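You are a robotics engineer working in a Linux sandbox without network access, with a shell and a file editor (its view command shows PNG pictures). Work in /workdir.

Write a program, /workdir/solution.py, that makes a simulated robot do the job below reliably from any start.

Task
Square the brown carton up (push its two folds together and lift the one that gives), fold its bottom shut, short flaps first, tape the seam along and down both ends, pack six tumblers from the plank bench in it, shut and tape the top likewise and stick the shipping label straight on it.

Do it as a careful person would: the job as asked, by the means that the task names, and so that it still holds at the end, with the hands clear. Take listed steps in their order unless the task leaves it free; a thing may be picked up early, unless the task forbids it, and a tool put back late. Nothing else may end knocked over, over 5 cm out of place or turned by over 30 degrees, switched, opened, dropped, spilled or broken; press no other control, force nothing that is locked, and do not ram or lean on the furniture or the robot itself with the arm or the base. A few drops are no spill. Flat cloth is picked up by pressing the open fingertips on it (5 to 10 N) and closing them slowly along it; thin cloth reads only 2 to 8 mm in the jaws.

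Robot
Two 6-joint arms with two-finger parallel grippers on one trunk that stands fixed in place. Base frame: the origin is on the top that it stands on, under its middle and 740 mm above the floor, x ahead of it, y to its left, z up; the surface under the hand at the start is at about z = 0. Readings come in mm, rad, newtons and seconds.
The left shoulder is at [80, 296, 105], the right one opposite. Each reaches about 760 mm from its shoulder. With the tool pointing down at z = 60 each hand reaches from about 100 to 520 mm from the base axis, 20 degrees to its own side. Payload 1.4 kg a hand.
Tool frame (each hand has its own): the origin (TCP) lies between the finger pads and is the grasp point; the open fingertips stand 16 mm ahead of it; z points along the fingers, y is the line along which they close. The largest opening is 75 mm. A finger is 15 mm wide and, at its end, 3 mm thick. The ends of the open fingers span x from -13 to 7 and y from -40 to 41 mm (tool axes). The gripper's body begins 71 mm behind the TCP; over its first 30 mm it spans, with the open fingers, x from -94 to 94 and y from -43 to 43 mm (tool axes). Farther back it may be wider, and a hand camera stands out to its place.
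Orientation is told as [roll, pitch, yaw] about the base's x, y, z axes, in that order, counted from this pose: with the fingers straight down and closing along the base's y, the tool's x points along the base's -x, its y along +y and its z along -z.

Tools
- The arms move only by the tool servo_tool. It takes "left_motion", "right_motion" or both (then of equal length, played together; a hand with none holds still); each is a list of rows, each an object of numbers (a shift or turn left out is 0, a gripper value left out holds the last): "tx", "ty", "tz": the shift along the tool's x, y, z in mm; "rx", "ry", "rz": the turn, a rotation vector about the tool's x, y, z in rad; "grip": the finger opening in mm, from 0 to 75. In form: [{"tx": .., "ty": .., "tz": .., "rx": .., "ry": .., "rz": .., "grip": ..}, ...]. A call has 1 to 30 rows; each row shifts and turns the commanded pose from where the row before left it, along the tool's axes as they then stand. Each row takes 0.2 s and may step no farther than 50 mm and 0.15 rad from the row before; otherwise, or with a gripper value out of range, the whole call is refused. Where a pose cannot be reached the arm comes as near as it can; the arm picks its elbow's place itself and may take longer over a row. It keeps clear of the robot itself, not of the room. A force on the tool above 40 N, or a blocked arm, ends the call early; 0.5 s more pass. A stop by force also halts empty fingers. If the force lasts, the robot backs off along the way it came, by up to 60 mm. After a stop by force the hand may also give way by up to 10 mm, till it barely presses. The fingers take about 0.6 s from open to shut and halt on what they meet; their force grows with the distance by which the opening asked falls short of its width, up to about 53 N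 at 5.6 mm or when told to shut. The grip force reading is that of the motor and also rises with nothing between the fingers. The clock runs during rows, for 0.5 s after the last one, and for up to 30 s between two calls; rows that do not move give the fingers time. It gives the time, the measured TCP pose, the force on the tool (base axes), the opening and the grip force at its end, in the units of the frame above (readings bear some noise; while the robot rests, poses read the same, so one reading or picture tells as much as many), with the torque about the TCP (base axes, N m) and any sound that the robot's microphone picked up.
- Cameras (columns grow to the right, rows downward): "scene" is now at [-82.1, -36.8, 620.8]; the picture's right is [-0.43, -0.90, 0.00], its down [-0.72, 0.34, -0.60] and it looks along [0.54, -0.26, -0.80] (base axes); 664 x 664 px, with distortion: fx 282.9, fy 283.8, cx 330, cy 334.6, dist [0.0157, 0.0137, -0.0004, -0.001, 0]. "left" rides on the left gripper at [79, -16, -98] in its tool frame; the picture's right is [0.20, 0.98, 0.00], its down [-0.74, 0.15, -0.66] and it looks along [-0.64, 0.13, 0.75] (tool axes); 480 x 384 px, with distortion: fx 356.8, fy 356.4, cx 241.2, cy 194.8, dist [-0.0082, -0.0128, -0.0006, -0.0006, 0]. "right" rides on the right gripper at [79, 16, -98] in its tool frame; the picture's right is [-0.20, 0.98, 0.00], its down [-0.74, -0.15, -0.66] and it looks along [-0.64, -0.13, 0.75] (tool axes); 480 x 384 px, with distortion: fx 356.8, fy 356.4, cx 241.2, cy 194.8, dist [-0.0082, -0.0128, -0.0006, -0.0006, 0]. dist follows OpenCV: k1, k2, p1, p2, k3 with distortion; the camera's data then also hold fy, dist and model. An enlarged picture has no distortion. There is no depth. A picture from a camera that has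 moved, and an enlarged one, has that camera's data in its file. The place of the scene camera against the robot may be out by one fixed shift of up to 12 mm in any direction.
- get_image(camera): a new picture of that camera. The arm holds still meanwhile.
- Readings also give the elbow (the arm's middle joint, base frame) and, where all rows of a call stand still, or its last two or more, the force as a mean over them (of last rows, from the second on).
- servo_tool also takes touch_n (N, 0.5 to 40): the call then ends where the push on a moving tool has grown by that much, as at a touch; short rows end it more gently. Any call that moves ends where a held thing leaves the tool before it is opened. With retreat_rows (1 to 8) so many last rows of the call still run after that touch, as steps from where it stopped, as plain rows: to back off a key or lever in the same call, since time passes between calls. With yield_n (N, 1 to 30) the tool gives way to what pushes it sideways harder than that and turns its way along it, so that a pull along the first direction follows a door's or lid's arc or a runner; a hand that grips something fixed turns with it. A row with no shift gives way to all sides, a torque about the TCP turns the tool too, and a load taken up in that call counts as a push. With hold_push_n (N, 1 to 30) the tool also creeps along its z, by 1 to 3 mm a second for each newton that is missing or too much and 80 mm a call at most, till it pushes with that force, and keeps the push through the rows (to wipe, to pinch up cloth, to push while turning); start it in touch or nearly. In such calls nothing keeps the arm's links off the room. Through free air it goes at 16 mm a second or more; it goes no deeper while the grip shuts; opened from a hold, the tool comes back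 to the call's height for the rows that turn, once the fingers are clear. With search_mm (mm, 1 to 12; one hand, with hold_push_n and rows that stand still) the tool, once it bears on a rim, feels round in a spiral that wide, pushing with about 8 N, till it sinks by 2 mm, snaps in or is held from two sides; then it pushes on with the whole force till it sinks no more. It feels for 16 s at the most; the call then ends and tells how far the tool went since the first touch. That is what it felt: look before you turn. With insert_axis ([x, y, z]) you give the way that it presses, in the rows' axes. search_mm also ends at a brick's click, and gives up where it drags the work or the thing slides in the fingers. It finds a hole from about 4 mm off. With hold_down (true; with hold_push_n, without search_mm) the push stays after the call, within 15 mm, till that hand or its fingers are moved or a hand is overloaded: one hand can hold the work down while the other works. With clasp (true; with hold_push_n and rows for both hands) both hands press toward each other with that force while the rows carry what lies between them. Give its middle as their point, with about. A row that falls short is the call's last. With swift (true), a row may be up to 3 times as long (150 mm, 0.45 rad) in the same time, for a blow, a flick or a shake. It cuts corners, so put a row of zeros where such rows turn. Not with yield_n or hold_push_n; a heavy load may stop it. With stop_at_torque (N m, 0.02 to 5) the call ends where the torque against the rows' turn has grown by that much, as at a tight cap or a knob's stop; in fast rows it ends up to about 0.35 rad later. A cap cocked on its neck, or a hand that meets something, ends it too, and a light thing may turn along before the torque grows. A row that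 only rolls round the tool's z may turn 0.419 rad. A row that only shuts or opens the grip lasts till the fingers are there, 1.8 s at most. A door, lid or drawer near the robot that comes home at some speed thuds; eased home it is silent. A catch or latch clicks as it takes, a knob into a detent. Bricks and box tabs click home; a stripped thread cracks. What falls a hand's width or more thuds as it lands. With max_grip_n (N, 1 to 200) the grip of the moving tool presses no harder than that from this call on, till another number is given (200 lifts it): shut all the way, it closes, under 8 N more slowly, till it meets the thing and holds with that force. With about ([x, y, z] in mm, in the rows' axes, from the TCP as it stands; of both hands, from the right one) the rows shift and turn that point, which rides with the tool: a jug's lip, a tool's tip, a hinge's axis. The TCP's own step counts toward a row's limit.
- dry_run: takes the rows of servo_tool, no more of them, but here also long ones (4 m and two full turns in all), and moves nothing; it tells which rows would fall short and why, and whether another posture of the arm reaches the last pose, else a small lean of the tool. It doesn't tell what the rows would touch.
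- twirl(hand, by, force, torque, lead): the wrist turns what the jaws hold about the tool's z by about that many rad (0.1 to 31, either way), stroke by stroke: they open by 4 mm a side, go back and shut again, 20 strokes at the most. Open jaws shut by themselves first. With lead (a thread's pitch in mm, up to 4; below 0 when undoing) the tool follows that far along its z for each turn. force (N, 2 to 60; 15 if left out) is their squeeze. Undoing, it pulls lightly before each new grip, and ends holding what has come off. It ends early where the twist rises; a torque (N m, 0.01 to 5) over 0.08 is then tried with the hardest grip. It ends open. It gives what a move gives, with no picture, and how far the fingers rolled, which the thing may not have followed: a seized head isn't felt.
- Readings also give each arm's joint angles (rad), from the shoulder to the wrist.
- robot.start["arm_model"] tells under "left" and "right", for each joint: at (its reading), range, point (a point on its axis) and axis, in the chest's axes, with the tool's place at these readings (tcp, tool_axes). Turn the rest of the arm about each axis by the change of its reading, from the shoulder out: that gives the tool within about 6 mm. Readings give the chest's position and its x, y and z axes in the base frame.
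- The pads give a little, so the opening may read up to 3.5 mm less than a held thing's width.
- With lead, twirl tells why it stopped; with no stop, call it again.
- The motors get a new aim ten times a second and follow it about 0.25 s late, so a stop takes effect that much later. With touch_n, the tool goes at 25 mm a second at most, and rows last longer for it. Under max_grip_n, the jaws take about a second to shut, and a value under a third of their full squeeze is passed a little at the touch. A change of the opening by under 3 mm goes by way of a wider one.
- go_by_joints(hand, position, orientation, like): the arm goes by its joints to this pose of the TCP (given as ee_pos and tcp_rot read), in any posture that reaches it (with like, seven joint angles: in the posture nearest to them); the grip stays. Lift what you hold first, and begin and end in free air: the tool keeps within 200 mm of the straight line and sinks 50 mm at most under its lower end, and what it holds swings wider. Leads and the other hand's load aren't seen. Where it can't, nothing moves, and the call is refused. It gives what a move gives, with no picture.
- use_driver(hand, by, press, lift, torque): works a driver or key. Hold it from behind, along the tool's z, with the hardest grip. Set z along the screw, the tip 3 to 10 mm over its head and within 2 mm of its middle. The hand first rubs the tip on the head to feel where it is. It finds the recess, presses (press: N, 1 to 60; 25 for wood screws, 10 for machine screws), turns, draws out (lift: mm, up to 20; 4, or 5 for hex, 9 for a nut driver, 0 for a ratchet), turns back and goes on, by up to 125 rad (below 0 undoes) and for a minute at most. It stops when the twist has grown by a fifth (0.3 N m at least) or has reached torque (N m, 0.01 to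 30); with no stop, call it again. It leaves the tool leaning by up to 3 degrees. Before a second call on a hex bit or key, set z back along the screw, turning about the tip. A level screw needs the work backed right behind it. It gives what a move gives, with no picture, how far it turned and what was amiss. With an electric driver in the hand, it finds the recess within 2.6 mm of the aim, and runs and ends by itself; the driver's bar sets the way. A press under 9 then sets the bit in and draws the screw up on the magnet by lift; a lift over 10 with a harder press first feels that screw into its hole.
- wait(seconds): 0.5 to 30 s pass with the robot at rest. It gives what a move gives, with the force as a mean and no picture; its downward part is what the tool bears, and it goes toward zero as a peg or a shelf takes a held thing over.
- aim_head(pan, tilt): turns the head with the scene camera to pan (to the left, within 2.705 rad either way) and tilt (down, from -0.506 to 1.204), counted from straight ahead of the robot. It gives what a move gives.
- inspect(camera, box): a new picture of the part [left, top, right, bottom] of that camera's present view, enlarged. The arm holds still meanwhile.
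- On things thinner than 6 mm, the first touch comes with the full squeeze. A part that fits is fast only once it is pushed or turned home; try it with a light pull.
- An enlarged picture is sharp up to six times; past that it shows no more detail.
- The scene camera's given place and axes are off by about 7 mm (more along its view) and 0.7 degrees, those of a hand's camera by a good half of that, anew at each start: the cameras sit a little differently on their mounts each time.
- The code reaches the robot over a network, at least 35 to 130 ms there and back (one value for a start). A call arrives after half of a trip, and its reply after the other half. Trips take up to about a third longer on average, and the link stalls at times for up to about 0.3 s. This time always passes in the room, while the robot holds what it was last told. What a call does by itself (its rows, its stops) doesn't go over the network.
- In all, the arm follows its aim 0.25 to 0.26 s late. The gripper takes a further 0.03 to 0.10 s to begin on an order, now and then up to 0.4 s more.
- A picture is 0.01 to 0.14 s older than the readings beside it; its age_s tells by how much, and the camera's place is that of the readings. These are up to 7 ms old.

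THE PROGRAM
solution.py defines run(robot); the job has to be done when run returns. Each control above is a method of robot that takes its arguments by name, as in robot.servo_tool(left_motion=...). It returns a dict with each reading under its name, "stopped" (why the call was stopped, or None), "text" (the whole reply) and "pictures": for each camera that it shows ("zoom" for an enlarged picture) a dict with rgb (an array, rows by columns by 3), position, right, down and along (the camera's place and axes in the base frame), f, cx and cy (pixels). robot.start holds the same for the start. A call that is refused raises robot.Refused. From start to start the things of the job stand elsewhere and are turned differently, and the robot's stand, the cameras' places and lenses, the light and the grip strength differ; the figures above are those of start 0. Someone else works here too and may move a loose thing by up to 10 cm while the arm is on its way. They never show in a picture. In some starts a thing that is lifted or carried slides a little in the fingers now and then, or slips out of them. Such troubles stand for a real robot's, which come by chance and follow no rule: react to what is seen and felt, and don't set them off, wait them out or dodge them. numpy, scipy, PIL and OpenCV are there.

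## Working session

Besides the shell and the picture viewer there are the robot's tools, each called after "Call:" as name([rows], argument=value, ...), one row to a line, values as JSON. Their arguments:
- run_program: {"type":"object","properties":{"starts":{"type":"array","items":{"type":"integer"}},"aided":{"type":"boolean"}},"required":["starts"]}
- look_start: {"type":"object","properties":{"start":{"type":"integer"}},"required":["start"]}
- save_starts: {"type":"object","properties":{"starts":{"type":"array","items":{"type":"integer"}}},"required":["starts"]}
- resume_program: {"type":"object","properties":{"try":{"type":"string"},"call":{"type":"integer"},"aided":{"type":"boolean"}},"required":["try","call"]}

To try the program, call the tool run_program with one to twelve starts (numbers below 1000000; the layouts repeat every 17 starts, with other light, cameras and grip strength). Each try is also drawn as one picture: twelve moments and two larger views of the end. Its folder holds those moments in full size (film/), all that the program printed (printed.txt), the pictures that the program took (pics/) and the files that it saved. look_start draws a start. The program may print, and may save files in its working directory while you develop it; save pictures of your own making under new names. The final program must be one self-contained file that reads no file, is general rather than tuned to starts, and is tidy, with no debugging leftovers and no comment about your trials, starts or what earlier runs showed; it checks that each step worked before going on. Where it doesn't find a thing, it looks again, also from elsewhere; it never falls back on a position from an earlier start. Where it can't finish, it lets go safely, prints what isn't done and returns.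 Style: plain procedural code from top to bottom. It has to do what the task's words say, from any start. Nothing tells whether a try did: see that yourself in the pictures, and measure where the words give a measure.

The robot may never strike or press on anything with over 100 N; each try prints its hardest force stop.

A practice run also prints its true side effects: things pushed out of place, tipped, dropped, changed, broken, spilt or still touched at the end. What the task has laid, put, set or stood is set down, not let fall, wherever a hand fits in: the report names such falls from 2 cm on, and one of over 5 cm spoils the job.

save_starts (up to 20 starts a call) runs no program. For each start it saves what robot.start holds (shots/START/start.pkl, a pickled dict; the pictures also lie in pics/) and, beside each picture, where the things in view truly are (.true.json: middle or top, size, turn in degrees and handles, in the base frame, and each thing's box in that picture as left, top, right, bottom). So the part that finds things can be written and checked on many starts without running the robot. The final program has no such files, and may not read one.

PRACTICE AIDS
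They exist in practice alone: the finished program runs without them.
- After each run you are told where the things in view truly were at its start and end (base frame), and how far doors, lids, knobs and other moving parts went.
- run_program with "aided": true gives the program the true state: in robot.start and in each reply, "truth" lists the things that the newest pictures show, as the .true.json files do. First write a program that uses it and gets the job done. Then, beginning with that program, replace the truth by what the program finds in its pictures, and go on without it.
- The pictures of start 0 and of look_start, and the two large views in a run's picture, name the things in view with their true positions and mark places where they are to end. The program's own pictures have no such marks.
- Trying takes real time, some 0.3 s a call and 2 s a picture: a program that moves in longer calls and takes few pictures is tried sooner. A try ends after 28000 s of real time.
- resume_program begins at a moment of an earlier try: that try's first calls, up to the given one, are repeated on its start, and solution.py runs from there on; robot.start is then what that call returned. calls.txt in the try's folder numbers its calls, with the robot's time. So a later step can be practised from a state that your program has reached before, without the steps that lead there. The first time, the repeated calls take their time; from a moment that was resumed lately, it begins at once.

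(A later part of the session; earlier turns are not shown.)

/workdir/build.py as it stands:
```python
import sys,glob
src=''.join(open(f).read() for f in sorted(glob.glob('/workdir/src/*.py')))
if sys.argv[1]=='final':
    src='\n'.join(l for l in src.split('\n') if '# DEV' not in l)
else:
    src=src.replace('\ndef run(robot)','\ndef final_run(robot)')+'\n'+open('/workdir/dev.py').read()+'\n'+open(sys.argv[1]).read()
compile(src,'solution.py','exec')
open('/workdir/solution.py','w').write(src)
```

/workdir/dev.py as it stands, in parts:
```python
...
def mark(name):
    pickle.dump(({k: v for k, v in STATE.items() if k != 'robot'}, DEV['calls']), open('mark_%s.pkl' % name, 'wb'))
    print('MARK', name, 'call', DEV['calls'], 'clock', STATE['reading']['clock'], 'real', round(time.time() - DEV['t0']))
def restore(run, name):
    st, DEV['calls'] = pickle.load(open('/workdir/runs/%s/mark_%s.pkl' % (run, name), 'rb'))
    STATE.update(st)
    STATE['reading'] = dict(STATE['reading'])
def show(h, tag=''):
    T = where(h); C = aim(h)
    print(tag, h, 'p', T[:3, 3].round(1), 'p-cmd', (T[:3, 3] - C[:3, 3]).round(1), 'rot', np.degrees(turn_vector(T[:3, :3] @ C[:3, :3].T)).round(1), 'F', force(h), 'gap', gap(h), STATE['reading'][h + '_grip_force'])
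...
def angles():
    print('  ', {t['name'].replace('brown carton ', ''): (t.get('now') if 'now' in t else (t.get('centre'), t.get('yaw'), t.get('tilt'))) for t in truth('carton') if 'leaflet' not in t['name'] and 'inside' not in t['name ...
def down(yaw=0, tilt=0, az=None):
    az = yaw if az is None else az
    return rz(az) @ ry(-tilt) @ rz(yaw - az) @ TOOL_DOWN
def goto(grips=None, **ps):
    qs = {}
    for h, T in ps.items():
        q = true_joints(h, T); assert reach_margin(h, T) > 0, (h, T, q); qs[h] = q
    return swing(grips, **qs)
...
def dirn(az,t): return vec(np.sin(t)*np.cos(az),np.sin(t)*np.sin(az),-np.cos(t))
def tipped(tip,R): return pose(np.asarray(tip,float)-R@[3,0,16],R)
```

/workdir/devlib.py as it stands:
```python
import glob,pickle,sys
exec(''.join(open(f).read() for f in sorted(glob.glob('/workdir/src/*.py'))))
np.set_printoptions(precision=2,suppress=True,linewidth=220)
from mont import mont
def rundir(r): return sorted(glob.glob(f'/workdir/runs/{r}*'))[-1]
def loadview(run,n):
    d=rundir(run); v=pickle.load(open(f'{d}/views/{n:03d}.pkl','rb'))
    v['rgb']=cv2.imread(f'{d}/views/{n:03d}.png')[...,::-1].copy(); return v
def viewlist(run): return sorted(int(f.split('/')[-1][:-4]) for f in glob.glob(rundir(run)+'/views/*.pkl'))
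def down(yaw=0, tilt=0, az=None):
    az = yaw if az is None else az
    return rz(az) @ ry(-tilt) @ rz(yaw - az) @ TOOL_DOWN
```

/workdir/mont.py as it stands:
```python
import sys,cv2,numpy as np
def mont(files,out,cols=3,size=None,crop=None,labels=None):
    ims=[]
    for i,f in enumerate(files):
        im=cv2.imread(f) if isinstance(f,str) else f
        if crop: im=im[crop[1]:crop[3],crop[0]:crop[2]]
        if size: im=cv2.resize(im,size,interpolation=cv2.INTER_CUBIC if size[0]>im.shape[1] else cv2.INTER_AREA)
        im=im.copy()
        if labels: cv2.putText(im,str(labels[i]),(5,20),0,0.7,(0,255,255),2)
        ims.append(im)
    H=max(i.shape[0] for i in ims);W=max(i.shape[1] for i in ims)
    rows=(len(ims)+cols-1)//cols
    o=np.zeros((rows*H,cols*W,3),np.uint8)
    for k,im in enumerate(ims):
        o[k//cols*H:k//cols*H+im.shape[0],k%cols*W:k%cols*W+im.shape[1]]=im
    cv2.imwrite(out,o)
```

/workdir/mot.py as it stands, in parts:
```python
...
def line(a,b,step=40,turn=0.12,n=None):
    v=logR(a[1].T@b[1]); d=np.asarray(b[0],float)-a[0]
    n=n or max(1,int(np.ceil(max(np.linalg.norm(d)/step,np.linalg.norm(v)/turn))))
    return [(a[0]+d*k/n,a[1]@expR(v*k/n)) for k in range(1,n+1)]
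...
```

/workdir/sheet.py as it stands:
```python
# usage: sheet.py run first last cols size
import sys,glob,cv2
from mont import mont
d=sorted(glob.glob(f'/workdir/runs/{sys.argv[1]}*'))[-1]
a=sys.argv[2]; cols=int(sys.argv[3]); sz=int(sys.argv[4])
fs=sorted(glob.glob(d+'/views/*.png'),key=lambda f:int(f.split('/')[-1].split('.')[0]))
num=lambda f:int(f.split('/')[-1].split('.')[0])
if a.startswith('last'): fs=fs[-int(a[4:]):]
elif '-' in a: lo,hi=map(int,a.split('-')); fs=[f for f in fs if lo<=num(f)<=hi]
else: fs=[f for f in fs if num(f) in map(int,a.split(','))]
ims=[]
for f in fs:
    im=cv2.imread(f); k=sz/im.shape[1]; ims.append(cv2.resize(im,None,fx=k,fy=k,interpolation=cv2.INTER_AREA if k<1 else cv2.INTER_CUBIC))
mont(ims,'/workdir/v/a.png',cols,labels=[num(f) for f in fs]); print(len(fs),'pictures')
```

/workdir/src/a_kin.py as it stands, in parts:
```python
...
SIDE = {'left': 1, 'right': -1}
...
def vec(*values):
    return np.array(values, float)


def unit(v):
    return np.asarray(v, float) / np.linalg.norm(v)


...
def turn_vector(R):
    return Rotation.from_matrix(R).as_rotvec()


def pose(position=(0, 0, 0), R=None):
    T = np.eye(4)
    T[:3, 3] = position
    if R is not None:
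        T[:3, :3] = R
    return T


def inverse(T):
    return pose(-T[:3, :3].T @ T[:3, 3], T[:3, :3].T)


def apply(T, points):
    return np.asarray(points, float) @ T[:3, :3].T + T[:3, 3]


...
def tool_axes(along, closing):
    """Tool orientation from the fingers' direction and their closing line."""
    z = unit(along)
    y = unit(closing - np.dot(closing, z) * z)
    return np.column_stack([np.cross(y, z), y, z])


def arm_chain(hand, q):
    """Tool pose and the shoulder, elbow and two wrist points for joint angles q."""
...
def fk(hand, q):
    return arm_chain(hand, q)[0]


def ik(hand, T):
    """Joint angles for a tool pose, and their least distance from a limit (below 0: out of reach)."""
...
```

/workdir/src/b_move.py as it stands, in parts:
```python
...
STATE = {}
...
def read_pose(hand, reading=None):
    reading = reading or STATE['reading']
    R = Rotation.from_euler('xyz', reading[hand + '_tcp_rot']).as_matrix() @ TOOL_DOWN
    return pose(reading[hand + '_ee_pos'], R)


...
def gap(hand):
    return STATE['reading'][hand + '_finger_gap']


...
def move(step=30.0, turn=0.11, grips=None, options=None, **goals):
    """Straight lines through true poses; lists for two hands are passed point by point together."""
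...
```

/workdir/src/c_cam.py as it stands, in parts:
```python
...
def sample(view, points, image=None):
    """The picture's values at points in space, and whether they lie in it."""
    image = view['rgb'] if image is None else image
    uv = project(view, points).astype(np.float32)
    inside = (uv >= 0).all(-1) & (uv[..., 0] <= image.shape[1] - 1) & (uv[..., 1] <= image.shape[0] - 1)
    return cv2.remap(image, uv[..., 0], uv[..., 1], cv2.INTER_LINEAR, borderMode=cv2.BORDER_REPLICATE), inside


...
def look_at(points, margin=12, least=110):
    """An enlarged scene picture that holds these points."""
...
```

```bash
cd /workdir; cat > t.py <<'E'
from devlib import *
ims=[]
for n in viewlist('010'):
    v=loadview('010',n)
    if v['name']!='scene': continue
    T=v['hands']['right']; vd=unit(T[:3,3]-v['T'][:3,3]); side=abs(vd@T[:3,1])>0.7
    a,b=np.meshgrid(np.arange(-200,40,0.3),np.arange(-110,120,0.3))
    P=np.stack([b,0*a,a],-1) if side else np.stack([0*a,b,a],-1)
    im=sample(v,apply(T,P))[0][...,::-1].copy()
    im=(255*(im/255.)**0.6).astype(np.uint8)
    for z in range(-200,40,20):
        c=int((z+200)/0.3); cv2.line(im,(c,0),(c,im.shape[0]),(0,255,255) if z else (0,0,255),1); cv2.putText(im,str(z),(c+2,12),0,0.45,(255,0,0),1)
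    for x in range(-100,120,20):
        r=int((x+110)/0.3); cv2.line(im,(0,r),(im.shape[1],r),(0,255,255) if x else (0,0,255),1); cv2.putText(im,('x' if side else 'y')+str(x),(2,r-2),0,0.45,(255,0,0),1)
    ims.append(im)
mont(ims,'v/a.png',2)
E
python3 t.py
```

```text
(no output)
```

View /workdir/v/a.png

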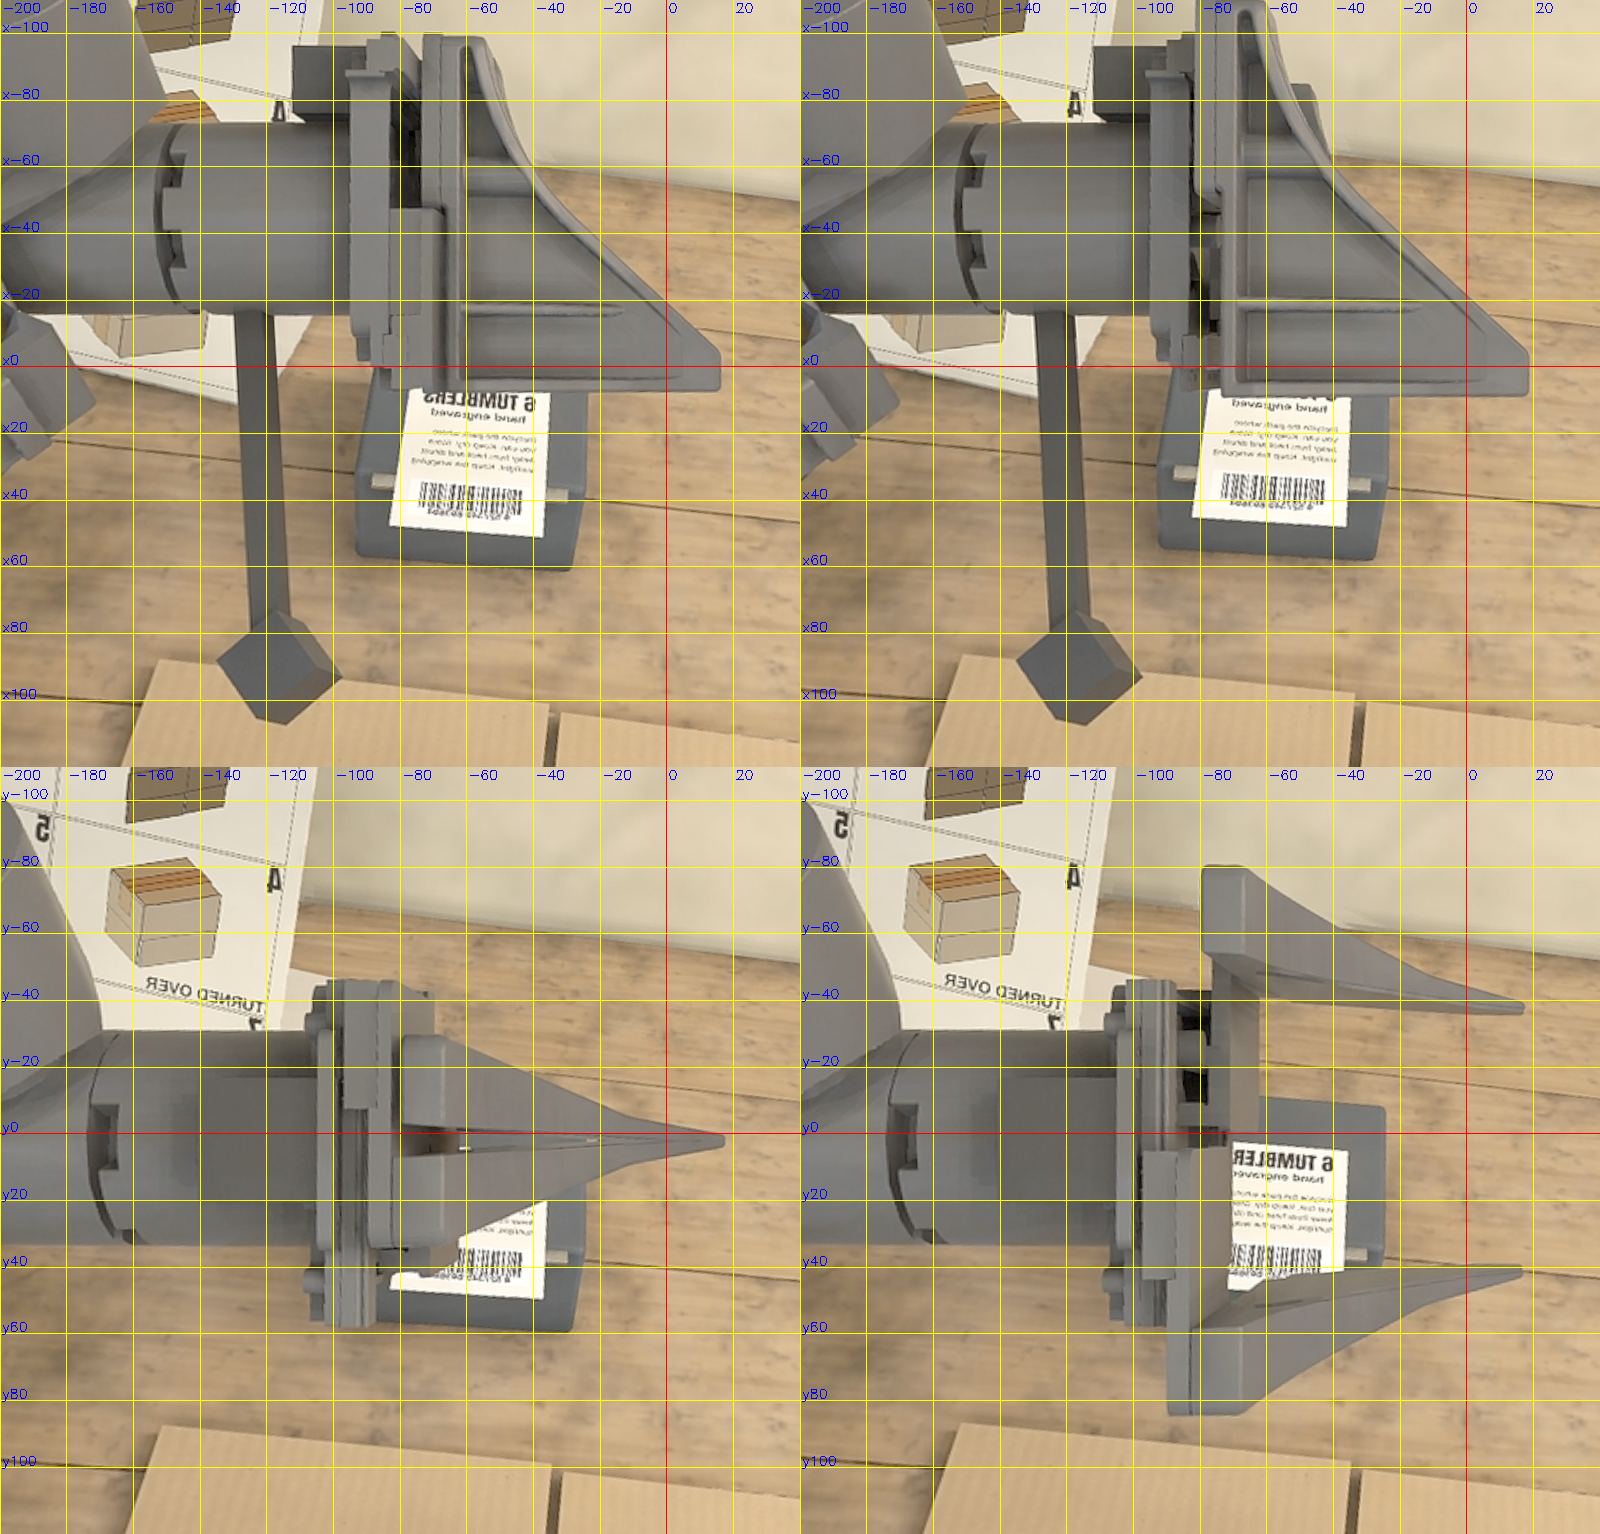

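```bash
cd /workdir
cat >> dev.py <<'E'
def hand_pts(h,g=0):
    P=[]
    for s in (1,-1):
        for x,z,th in ((7,16,2),(-4,16,2),(7,-15,7),(-35,-15,7),(7,-40,18),(-62,-42,18),(-92,-58,27),(-92,-70,27),(7,-58,27),(7,-70,27),(-45,-58,27)):
            P+=[(x,s*g/2,z),(x,s*(g/2+th),z)]
        P+=[(x,s*43,z) for x in (-92,-45,5) for z in (-70,-95)]
    P+=[(-44+30*np.cos(a),30*np.sin(a),z) for a in np.arange(0,6.28,0.785) for z in (-120,-150,-190)]
    cy=-16*SIDE[h]
    P+=[(90+a,cy+b,-116+c) for a,b,c in ((18,0,0),(-18,0,0),(0,15,0),(0,-15,0),(0,0,18),(0,0,-18))]+[(x,cy/2,-123) for x in (10,35,60)]
    return np.array(P,float)
def clear(h,T,g=0):
    P=apply(T,hand_pts(h,g)); q,m=ik(h,T); J=arm_chain(h,q)[1]
    body=P[hand_pts(h,g)[:,2]<-30]
    def seg(a,b):
        t=np.clip((P-a)@(b-a)/((b-a)@(b-a)),0,1); return np.linalg.norm(P-a-t[:,None]*(b-a),axis=1).min()
    return dict(reach=round(m,2),bench=round(body[:,2].min()),base=round(seg(vec(60,300*SIDE[h],0),vec(60,300*SIDE[h],110))-50),upper=round(seg(J[0],J[1])-35),mast=round(seg(vec(0,0,0),vec(0,0,600))-45))
def wedge(az,t,up=1):
    """closing line in the vertical plane of the tilt"""
    a=dirn(az,t); return tool_axes(a,up*Z)
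E
cat > t.py <<'E'
from devlib import *
exec(open('dev.py').read())
for az in (-75,-90,-105,-120):
  for t in (0.6,0.8):
    for up in (1,-1):
        print('L',az,t,up,clear('left',tipped((185,156,1),wedge(np.radians(az),t,up))))
for az in (75,90,105,120):
  for t in (0.6,0.9):
    for up in (1,-1):
        print('R',az,t,up,[list(clear('right',tipped(p,wedge(np.radians(az),t,up))).values()) for p in ((185,-200,1),(185,-150,100),(185,-20,135))])
E
python3 t.py | sed 's/np.float64//g'
```

```text
L -75 0.6 1 {'reach': (0.07), 'bench': 37, 'base': 14, 'upper': 12, 'mast': 125}
L -75 0.6 -1 {'reach': (0.29), 'bench': 37, 'base': 48, 'upper': 56, 'mast': 155}
L -75 0.8 1 {'reach': (-0.07), 'bench': 27, 'base': -24, 'upper': -12, 'mast': 138}
L -75 0.8 -1 {'reach': (0.19), 'bench': 27, 'base': 25, 'upper': 37, 'mast': 173}
L -90 0.6 1 {'reach': (-0.51), 'bench': 37, 'base': 5, 'upper': 15, 'mast': 147}
L -90 0.6 -1 {'reach': (0.42), 'bench': 37, 'base': 30, 'upper': 33, 'mast': 182}
L -90 0.8 1 {'reach': (-0.84), 'bench': 27, 'base': -4, 'upper': 2, 'mast': 163}
L -90 0.8 -1 {'reach': (0.37), 'bench': 27, 'base': 11, 'upper': 15, 'mast': 193}
L -105 0.6 1 {'reach': (-1.04), 'bench': 37, 'base': 14, 'upper': 22, 'mast': 171}
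L -105 0.6 -1 {'reach': (0.55), 'bench': 37, 'base': 20, 'upper': 22, 'mast': 193}
L -105 0.8 1 {'reach': (-0.78), 'bench': 27, 'base': 13, 'upper': 28, 'mast': 189}
L -105 0.8 -1 {'reach': (0.54), 'bench': 27, 'base': 8, 'upper': 7, 'mast': 194}
L -120 0.6 1 {'reach': (-0.73), 'bench': 37, 'base': 35, 'upper': 41, 'mast': 193}
L -120 0.6 -1 {'reach': (0.68), 'bench': 37, 'base': 26, 'upper': 20, 'mast': 194}
L -120 0.8 1 {'reach': (-0.45), 'bench': 27, 'base': 35, 'upper': 36, 'mast': 193}
L -120 0.8 -1 {'reach': (0.63), 'bench': 27, 'base': 28, 'upper': 22, 'mast': 194}
R 75 0.6 1 [[(0.33), 37, 6, 18, 196], [(0.55), 136, 76, 77, 149], [(0.78), 171, 179, 177, 40]]
R 75 0.6 -1 [[(-0.5), 37, -19, -11, 163], [(0.12), 136, 49, 54, 120], [(0.48), 171, 175, 172, 44]]
R 75 0.9 1 [[(0.28), 21, -27, -9, 222], [(0.47), 120, 54, 50, 174], [(0.57), 155, 151, 148, 57]]
R 75 0.9 -1 [[(-0.65), 21, -35, -30, 185], [(-0.07), 120, 20, 26, 139], [(0.48), 155, 129, 130, 45]]
R 90 0.6 1 [[(0.44), 37, -6, -2, 223], [(0.48), 136, 81, 64, 177], [(0.7), 171, 188, 180, 69]]
R 90 0.6 -1 [[(-1.04), 37, -20, 3, 186], [(-0.45), 136, 31, 36, 141], [(0.14), 171, 156, 156, 51]]
R 90 0.9 1 [[(0.45), 21, -29, -20, 224], [(0.51), 120, 45, 30, 189], [(0.7), 155, 161, 156, 94]]
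R 90 0.9 -1 [[(-0.36), 21, -19, 1, 212], [(-0.94), 120, 3, 11, 166], [(0.15), 155, 129, 129, 64]]
R 105 0.6 1 [[(0.56), 37, -7, -11, 224], [(0.38), 136, 79, 45, 189], [(0.58), 171, 187, 152, 100]]
R 105 0.6 -1 [[(-0.64), 37, 2, 17, 211], [(-0.98), 136, 30, 32, 166], [(-0.24), 171, 144, 142, 67]]
R 105 0.9 1 [[(0.58), 21, 1, -2, 224], [(0.35), 120, 52, 16, 190], [(0.72), 155, 153, 132, 125]]
R 105 0.9 -1 [[(-0.18), 21, 2, 5, 223], [(-0.67), 120, 18, 18, 188], [(-0.27), 155, 120, 119, 88]]
R 120 0.6 1 [[(0.58), 37, 16, 10, 225], [(0.28), 136, 83, 35, 190], [(0.42), 171, 185, 123, 126]]
R 120 0.6 -1 [[(-0.37), 37, 13, 14, 224], [(-0.78), 136, 45, 45, 189], [(-0.65), 171, 145, 140, 90]]
R 120 0.9 1 [[(0.44), 21, 37, 34, 225], [(0.18), 120, 68, 23, 191], [(0.55), 155, 156, 106, 137]]
R 120 0.9 -1 [[(-0.04), 21, 15, 17, 225], [(-0.36), 120, 40, 38, 190], [(-0.79), 155, 128, 125, 115]]
```

```bash
cd /workdir; cat > e.py <<'E'
rad=np.radians
def snap():
    look_at([[40,200,0],[300,-220,0],[40,-220,0],[300,200,150]]); angles()
def experiment():
    restore('009_start2','dragged')
    RL=wedge(rad(-90),0.7,-1); RR=wedge(rad(110),0.55,1)
    x=185
    goto({'left':0,'right':0},left=tipped((x,170,70),RL),right=tipped((x,-205,70),RR))
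    move(left=tipped((x,165,-4),RL),right=tipped((x,-205,-4),RR),step=10); show('left'); show('right')
    move(left=tipped((x,150,-4),RL),right=tipped((x,-188,-2),RR),step=5); show('left'); show('right')
    snap()
    mark('atfolds')
    arc=lambda a,r: tipped((x,-50-r*np.cos(rad(a)),r*np.sin(rad(a))),RR)
    for a0,a1 in ((0,10),(10,25),(25,50),(50,90)):
        move(right=[arc(a,130) for a in np.linspace(a0,a1,5)],step=6); show('left'); show('right'); snap()
E
python3 build.py e.py
```

```text
(no output)
```

Call:
resume_program(try="009_start2", call=100, aided=true)

```text
start 2: the program ran to its end; ended at 199 s after 12 calls; force stops 0; side effects: none; picture: runs/011_start2/film.png
truly, at the start (base frame, mm): tumbler middle [269.0, 6.0, 29.0], turned -106.0 degrees; brown carton inside top [144.0, -153.0, 74.0], turned -86.0 degrees; tumbler middle [337.0, 95.0, 29.0], turned -98.0 degrees; tumbler middle [184.0, 84.0, 29.0], turned -82.0 degrees; tumbler middle [309.0, 208.0, 29.0], turned -109.0 degrees; tumbler middle [212.0, 179.0, 29.0], turned -66.0 degrees; tumbler middle [186.0, 9.0, 29.0], turned -96.0 degrees; shipping label middle [384.0, -43.0, 75.0], turned -92.0 degrees; brown carton back top flap middle [275.0, -283.0, 11.0], turned to 0.0 degrees (shut 90.0, open 0.0); carton leaflet middle [591.0, -367.0, 133.0], turned -81.0 degrees; brown carton back wall middle [194.0, -289.0, 11.0], turned to 178.0 degrees (shut 90.0, open 0.0); brown carton front top flap middle [264.0, -143.0, 2.0], turned to 0.0 degrees (shut 90.0, open 0.0); brown carton left top flap middle [258.0, -114.0, 8.0], turned to 0.0 degrees (shut 90.0, open 0.0); label feeder middle [417.0, -45.0, 38.0], turned -92.0 degrees; red tape gun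 middle [173.0, -487.0, 29.0], turned 15.0 degrees; brown carton left wall middle [181.0, -120.0, 8.0], turned to 2.0 degrees (shut 90.0, open 0.0)
truly, at the end (base frame, mm): brown carton middle [162.0, 50.0, 2.0], turned -89.0 degrees; tumbler middle [378.0, 433.0, 29.0], turned -65.0 degrees; brown carton inside top [122.0, 49.0, 74.0], turned -89.0 degrees; tumbler middle [301.0, 434.0, 29.0], turned 2.0 degrees; tumbler middle [217.0, 434.0, 29.0], turned -21.0 degrees; tumbler middle [379.0, 356.0, 29.0], turned -12.0 degrees; tumbler middle [300.0, 357.0, 29.0], turned -37.0 degrees; tumbler middle [381.0, 277.0, 29.0], turned -33.0 degrees; shipping label middle [384.0, -43.0, 75.0], turned -92.0 degrees; brown carton left wall middle [161.0, 80.0, 8.0], turned to 2.0 degrees (shut 90.0, open 0.0); brown carton left top flap middle [239.0, 82.0, 8.0], turned to 0.0 degrees (shut 90.0, open 0.0); brown carton back wall middle [165.0, -90.0, 11.0], turned to 178.0 degrees (shut 90.0, open 0.0); brown carton front top flap middle [243.0, 52.0, 2.0], turned to 0.1 degrees (shut 90.0, open 0.0); brown carton back top flap middle [246.0, -88.0, 11.0], turned to 0.0 degrees (shut 90.0, open 0.0); brown carton left bottom flap middle [84.0, 78.0, 8.0], turned to 0.0 degrees (shut 90.0, open 0.0); brown carton front bottom flap middle [81.0, 48.0, 2.0], turned to 0.1 degrees (shut 90.0, open 0.0)
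truly, parts that move: brown carton back top flap turns from 90 (shut) to 0 (open) degrees: 0 at the start, 0 to 0 on the way, 0 at the end; brown carton back wall turns from 90 (shut) to 0 (open) degrees: 178 at the start, 178 to 178 on the way, 178 at the end; brown carton front top flap turns from 90 (shut) to 0 (open) degrees: 0 at the start, 0 to 0.1 on the way, 0.1 at the end; brown carton left top flap turns from 90 (shut) to 0 (open) degrees: 0 at the start, 0 to 0 on the way, 0 at the end; brown carton left wall turns from 90 (shut) to 0 (open) degrees: 2 at the start, 2 to 2 on the way, 2 at the end; brown carton left bottom flap turns from 90 (shut) to 0 (open) degrees: 0 at the start, 0 to 0 on the way, 0 at the end; brown carton back bottom flap turns from 90 (shut) to 0 (open) degrees: 0 at the start, 0 to 0 on the way, 0 at the end; brown carton front bottom flap turns from 90 (shut) to 0 (open) degrees: 0.1 at the start, 0.1 to 0.1 on the way, 0.1 at the end
arm can: row 1 (row 1: the arm would meet the robot's body; short by 5.0 mm and 0.0 rad)"]
 left p [187.6 178.   51. ] p-cmd [0. 0. 0.] rot [0. 0. 0.] F [-4.  -1.4  0.5] gap 0.0 43.7
 right p [ 190.5 -212.4   67. ] p-cmd [0. 0. 0.] rot [0. 0. 0.] F [-0.7  1.2  0.7] gap 0.0 43.8
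   {'brown carton': ([162.0, 50.0, 2.0], -89.0, 0), 'left wall': 2.0, 'left top flap': 0.0, 'back wall': 178.0, 'front top flap': 0.1, 'back top flap': 0.0, 'left bottom flap': 0.0, 'front bottom flap': 0.1}
MARK atfolds call 104 clock 188.7 real 5
   STOP ["right hand out of reach, approached as far as the arm can: row 1 (row 1: the arm would meet the robot's body; short by 6.0 mm and 0.0 rad)"]
 left p [187.4 177.8  50.9] p-cmd [-0.2 -0.2 -0.1] rot [ 0.  -0.  -0.1] F [-1.4  1.   0.5] gap 0.0 44.0
 right p [ 190.5 -212.4   67. ] p-cmd [0. 0. 0.] rot [0. 0. 0.] F [-0.6  1.  -0.2] gap 0.0 43.7
   {'brown carton': ([162.0, 50.0, 2.0], -89.0, 0), 'left wall': 2.0, 'left top flap': 0.0, 'back wall': 178.0, 'front top flap': 0.1, 'back top flap': 0.0, 'left bottom flap': 0.0, 'front bottom flap': 0.1}
   STOP ["right hand out of reach, approached as far as the arm can: row 1 (row 1: the arm would meet the robot's body; short by 6.0 mm and 0.0 rad)"]
 left p [187.4 177.8  50.9] p-cmd [-0.2 -0.2 -0.1] rot [ 0.  -0.  -0.1] F [-1.1  0.6 -0.4] gap 0.0 43.6
 right p [ 190.5 -212.4   67. ] p-cmd [0. 0. 0.] rot [0. 0. 0.] F [-0.3  1.6  0.7] gap 0.0 43.4
   {'brown carton': ([162.0, 50.0, 2.0], -89.0, 0), 'left wall': 2.0, 'left top flap': 0.0, 'back wall': 178.0, 'front top flap': 0.1, 'back top flap': 0.0, 'left bottom flap': 0.0, 'front bottom flap': 0.1}
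 left p [187.3 177.9  50.8] p-cmd [-0.3 -0.1 -0.2] rot [ 0.1  0.1 -0.1] F [-0.8 -0.5  0.6] gap 0.0 44.0
 right p [ 190.  -140.3  110. ] p-cmd [-0.7  0.1 -3.2] rot [ 0.1 -0.3 -0.2] F [-1.  -1.   0.1] gap 0.0 43.5
   {'brown carton': ([162.0, 50.0, 2.0], -89.0, 0), 'left wall': 2.0, 'left top flap': 0.0, 'back wall': 178.0, 'back top flap': 0.0, 'front top flap': 0.1, 'left bottom flap': 0.0, 'back bottom flap': 0.0}
 left p [187.3 177.9  50.8] p-cmd [-0.3 -0.1 -0.1] rot [ 0.1  0.1 -0.2] F [-0.7  0.2 -0.3] gap 0.0 43.6
 right p [188.8 -57.  142.4] p-cmd [-1.9 -0.2 -1.2] rot [ 0.4  0.2 -0.3] F [-0.9 -1.2 -1. ] gap 0.0 43.5
   {'brown carton': ([162.0, 50.0, 2.0], -89.0, 0), 'left wall': 2.0, 'left top flap': 0.0, 'back wall': 178.0, 'front top flap': 0.1, 'back top flap': 0.0, 'left bottom flap': 0.0, 'front bottom flap': 0.1}
calls 112 real 17
```

```bash
cd /workdir; python3 sheet.py 011 last6 3 600
```

```text
5 pictures
```

View /workdir/v/a.png

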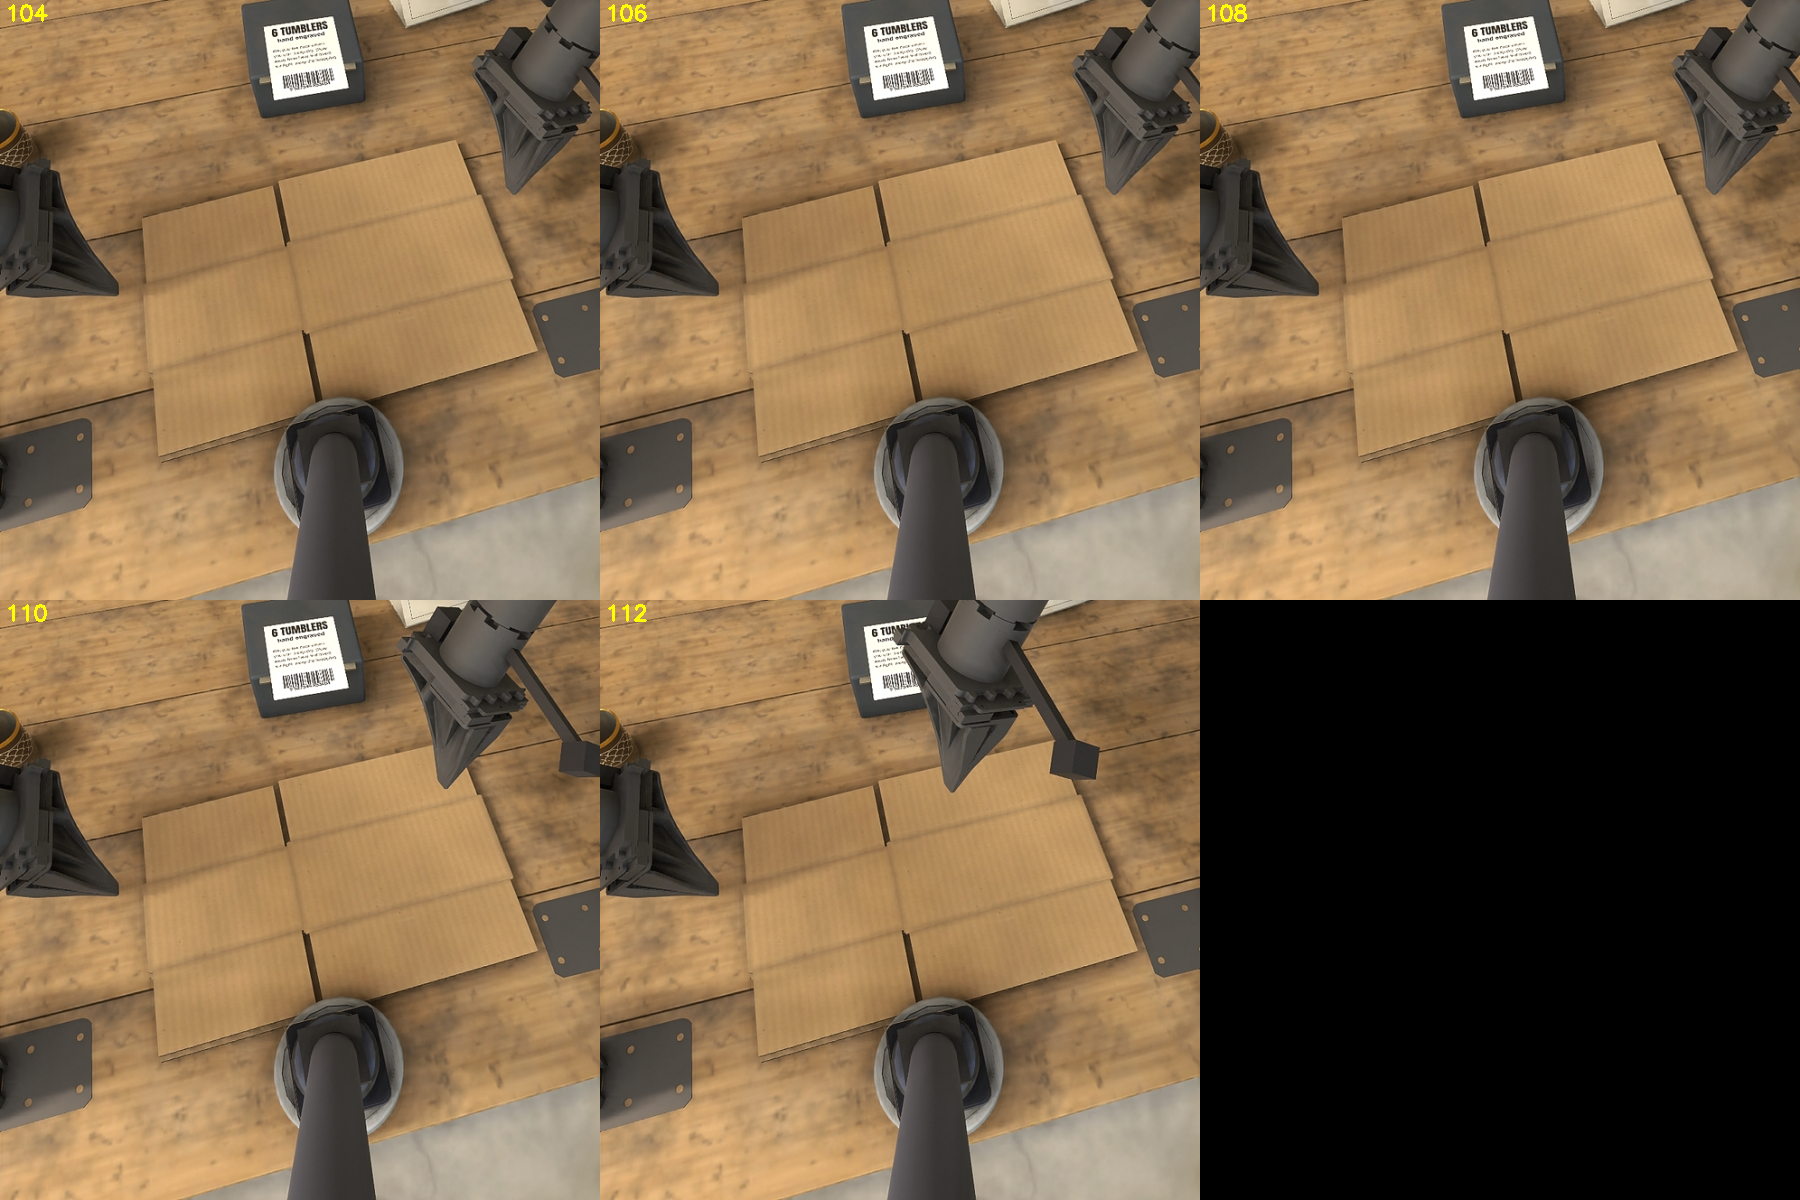

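```bash
cd /workdir; cat >> dev.py <<'E'
rad=np.radians
def snap(pts=((40,200,0),(300,-220,0),(40,-220,0),(300,200,150))):
    v=look_at(pts); angles(); return v
E
cat > e.py <<'E'
def experiment():
    restore('009_start2','dragged')
    RL=wedge(rad(-90),0.7,-1); RR=wedge(rad(90),0.3,1)
    x=190
    print(clear('right',tipped((x,-200,-4),RR)))
    goto({'left':0,'right':0},left=tipped((x,170,70),RL),right=tipped((x,-200,70),RR))
    move(left=tipped((x,165,-4),RL),right=tipped((x,-200,-4),RR),step=10)
    move(left=tipped((x,150,-4),RL),right=tipped((x,-186,-2),RR),step=5); show('left'); show('right')
    snap()
    mark('atfolds')
    arc=lambda a,r: tipped((x,-50-r*np.cos(rad(a)),r*np.sin(rad(a))),RR)
    for a0,a1 in ((0,10),(10,25),(25,50),(50,90)):
        move(right=[arc(a,128) for a in np.linspace(a0,a1,5)],step=6); show('right'); snap()
E
python3 build.py e.py
```

```text
(no output)
```

Call:
resume_program(try="009_start2", call=100, aided=true)

```text
start 2: the program ran to its end; ended at 201 s after 12 calls; force stops 0; side effects: none; picture: runs/012_start2/film.png
truly, at the start (base frame, mm): tumbler middle [269.0, 6.0, 29.0], turned -106.0 degrees; brown carton inside top [144.0, -153.0, 74.0], turned -86.0 degrees; tumbler middle [337.0, 95.0, 29.0], turned -98.0 degrees; tumbler middle [184.0, 84.0, 29.0], turned -82.0 degrees; tumbler middle [309.0, 208.0, 29.0], turned -109.0 degrees; tumbler middle [212.0, 179.0, 29.0], turned -66.0 degrees; tumbler middle [186.0, 9.0, 29.0], turned -96.0 degrees; shipping label middle [384.0, -43.0, 75.0], turned -92.0 degrees; brown carton back top flap middle [275.0, -283.0, 11.0], turned to 0.0 degrees (shut 90.0, open 0.0); carton leaflet middle [591.0, -367.0, 133.0], turned -81.0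 degrees; brown carton back wall middle [194.0, -289.0, 11.0], turned to 178.0 degrees (shut 90.0, open 0.0); brown carton front top flap middle [264.0, -143.0, 2.0], turned to 0.0 degrees (shut 90.0, open 0.0); brown carton left top flap middle [258.0, -114.0, 8.0], turned to 0.0 degrees (shut 90.0, open 0.0); label feeder middle [417.0, -45.0, 38.0], turned -92.0 degrees; red tape gun middle [173.0, -487.0, 29.0], turned 15.0 degrees; brown carton left wall middle [181.0, -120.0, 8.0], turned to 2.0 degrees (shut 90.0, open 0.0)
truly, at the end (base frame, mm): brown carton middle [160.0, 61.0, 2.0], turned -88.0 degrees; brown carton inside top [120.0, 60.0, 74.0], turned -88.0 degrees; tumbler middle [301.0, 434.0, 29.0], turned 2.0 degrees; tumbler middle [217.0, 434.0, 29.0], turned -21.0 degrees; tumbler middle [379.0, 356.0, 29.0], turned -12.0 degrees; tumbler middle [300.0, 357.0, 29.0], turned -37.0 degrees; tumbler middle [381.0, 277.0, 29.0], turned -33.0 degrees; shipping label middle [384.0, -43.0, 75.0], turned -92.0 degrees; brown carton left wall middle [159.0, 91.0, 8.0], turned to 2.0 degrees (shut 90.0, open 0.0); brown carton left top flap middle [236.0, 94.0, 8.0], turned to 0.0 degrees (shut 90.0, open 0.0); brown carton front top flap middle [241.0, 64.0, 2.0], turned to 0.1 degrees (shut 90.0, open 0.0); brown carton back wall middle [165.0, -79.0, 11.0], turned to 178.0 degrees (shut 90.0, open 0.0); brown carton back top flap middle [246.0, -76.0, 11.0], turned to 0.0 degrees (shut 90.0, open 0.0); brown carton left bottom flap middle [81.0, 88.0, 8.0], turned to 0.0 degrees (shut 90.0, open 0.0); brown carton front bottom flap middle [79.0, 58.0, 2.0], turned to 0.1 degrees (shut 90.0, open 0.0); brown carton back bottom flap middle [83.0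, -82.0, 11.0], turned to 0.0 degrees (shut 90.0, open 0.0)
truly, parts that move: brown carton back top flap turns from 90 (shut) to 0 (open) degrees: 0 at the start, 0 to 0 on the way, 0 at the end; brown carton back wall turns from 90 (shut) to 0 (open) degrees: 178 at the start, 178 to 178 on the way, 178 at the end; brown carton front top flap turns from 90 (shut) to 0 (open) degrees: 0 at the start, 0 to 0.1 on the way, 0.1 at the end; brown carton left top flap turns from 90 (shut) to 0 (open) degrees: 0 at the start, 0 to 0 on the way, 0 at the end; brown carton left wall turns from 90 (shut) to 0 (open) degrees: 2 at the start, 2 to 2 on the way, 2 at the end; brown carton left bottom flap turns from 90 (shut) to 0 (open) degrees: 0 at the start, 0 to 0 on the way, 0 at the end; brown carton back bottom flap turns from 90 (shut) to 0 (open) degrees: 0 at the start, 0 to 0 on the way, 0 at the end; brown carton front bottom flap turns from 90 (shut) to 0 (open) degrees: 0.1 at the start, 0.1 to 0.1 on the way, 0.1 at the end
{'reach': np.float64(0.51), 'bench': 44, 'base': 26, 'upper': 29, 'mast': 188}
   STOP ["left hand out of reach, approached as far as the arm can: row 6 (row 6: the arm would meet the robot's body; short by 6.0 mm and 0.0 rad)"]
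   STOP ["left hand out of reach, approached as far as the arm can: row 1 (row 1: the arm would meet the robot's body; short by 5.0 mm and 0.0 rad)"]
 left p [192.5 177.8  33.9] p-cmd [0. 0. 0.] rot [0. 0. 0.] F [ 0.3 -0.1  0.3] gap 0.0 43.3
 right p [ 193.9 -203.6   30. ] p-cmd [0. 0. 0.] rot [0. 0. 0.] F [ 0.6 -0.8  0.7] gap 0.0 43.6
   {'brown carton': ([162.0, 50.0, 2.0], -89.0, 0), 'left wall': 2.0, 'left top flap': 0.0, 'back wall': 178.0, 'back top flap': 0.0, 'front top flap': 0.1, 'left bottom flap': 0.0, 'back bottom flap': 0.0}
MARK atfolds call 104 clock 188.6 real 6
 right p [ 190.8 -180.5   33. ] p-cmd [-2.2  0.3 -4.5] rot [0.2 0.4 0.3] F [ 2.3  0.1 -0.8] gap 0.0 43.9
   {'brown carton': ([160.0, 61.0, 2.0], -88.0, 0), 'left wall': 2.0, 'left top flap': 0.0, 'back wall': 178.0, 'back top flap': 0.0, 'front top flap': 0.1, 'left bottom flap': 0.0, 'back bottom flap': 0.0}
 right p [ 191.3 -169.6   65.2] p-cmd [-1.7  1.1 -4.1] rot [0.5 0.5 0.4] F [-2.9 -2.7 -3.4] gap 0.0 44.0
   {'brown carton': ([160.0, 61.0, 2.0], -88.0, 0), 'left wall': 2.0, 'left top flap': 0.0, 'back wall': 178.0, 'back top flap': 0.0, 'front top flap': 0.1, 'left bottom flap': 0.0, 'back bottom flap': 0.0}
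 right p [ 191.8 -136.7  111.4] p-cmd [-1.2  0.3 -1.9] rot [0.3 0.5 0.3] F [-0.3 -1.2 -1.5] gap 0.0 43.7
   {'brown carton': ([160.0, 61.0, 2.0], -88.0, 0), 'left wall': 2.0, 'left top flap': 0.0, 'back wall': 178.0, 'front top flap': 0.1, 'back top flap': 0.0, 'left bottom flap': 0.0, 'back bottom flap': 0.0}
 right p [191.  -55.7 140.9] p-cmd [-2.  -1.  -2.4] rot [0.1 0.7 0.3] F [ 0.1 -1.7 -1.3] gap 0.0 43.6
   {'brown carton': ([160.0, 61.0, 2.0], -88.0, 0), 'left wall': 2.0, 'left top flap': 0.0, 'front top flap': 0.1, 'back wall': 178.0, 'back top flap': 0.0, 'left bottom flap': 0.0, 'front bottom flap': 0.1}
calls 112 real 20
```

```bash
cd /workdir; python3 sheet.py 012 last6 3 500
```

```text
5 pictures
```

View /workdir/v/a.png

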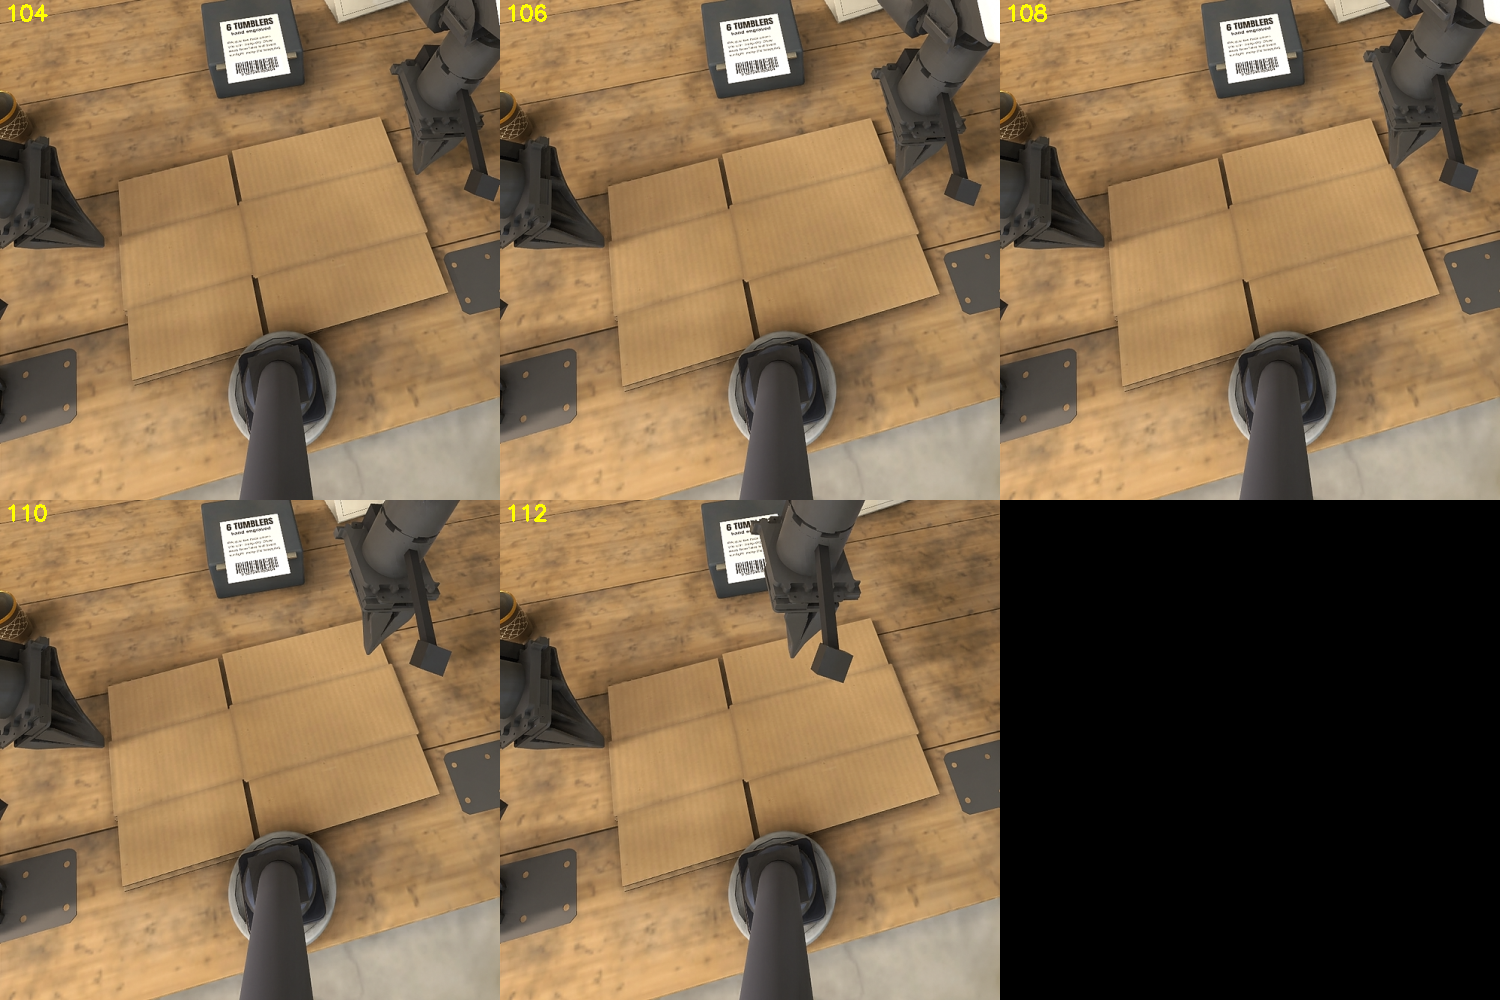

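```bash
cd /workdir; cat > e.py <<'E'
def dry(h,path):
    rows=[];C=STATE['command'][h]
    for T in path:
        s=inverse(C)@T; rows.append(dict(zip(('tx','ty','tz','rx','ry','rz'),map(float,[*s[:3,3],*turn_vector(s[:3,:3])])))); C=T
    try: return STATE['robot'].dry_run(**{h+'_motion':rows})['text']
    except Exception as e: return 'ERR '+str(e)
def experiment():
    restore('009_start2','dragged')
    rng=np.random.default_rng(0); out=[]
    def probes(h,kind,n,make):
        k=0
        while k<n:
            path=make()
            if min(ik(h,T)[1] for T in path)<0.05 or clear(h,path[0])['bench']<10: continue
            q0=ik(h,STATE['command'][h])[0]; q1=ik(h,path[0])[0]
            lead=[fk(h,q0+(q1-q0)*s) for s in (0.2,0.4,0.6,0.8)]
            out.append((kind,h,lead+path,dry(h,lead+path),{g:read_pose(g) for g in SIDE},{g:gap(g) for g in SIDE})); k+=1
    def rndR(az): return down(az+rng.uniform(-2,2),rng.uniform(0,1.5),az+rng.uniform(-1.3,1.3))
    goto({'left':0,'right':0},right=pose([400,-300,150],down(0,0.3)))
    def own():
        az=rng.uniform(0,1.3); R=rndR(az); z=rng.uniform(15,140); u=vec(np.cos(az),np.sin(az),0)
        p=vec(60,-300,z)+u*300+R[:,2]*60*[1,1,0]
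        return [pose(p-u*8*i,R) for i in range(26)]
    probes('right','own',90,own)
    def mast():
        az=rng.uniform(1.0,1.5); R=rndR(az); z=rng.uniform(15,250); p=vec(210,rng.uniform(-60,120),z)
        return [pose(p-X*8*i,R) for i in range(26)]
    probes('right','mast',50,mast)
    for TL in (pose([220,40,110],down(-1.0,0.3)),pose([220,40,110],wedge(-1.57,1.2,-1))):
        goto(left=TL)
        def other():
            az=rng.uniform(0.5,1.3); R=rndR(az); p=TL[:3,3]+vec(rng.uniform(-60,60),-190,rng.uniform(-50,60))
            return [pose(p+Y*8*i,R) for i in range(26)]
        probes('right','other',50,other)
    pickle.dump(out,open('dry.pkl','wb')); print(out[0][3][:600]); print(out[-1][3][:600])
E
python3 build.py e.py
```

```text
(no output)
```

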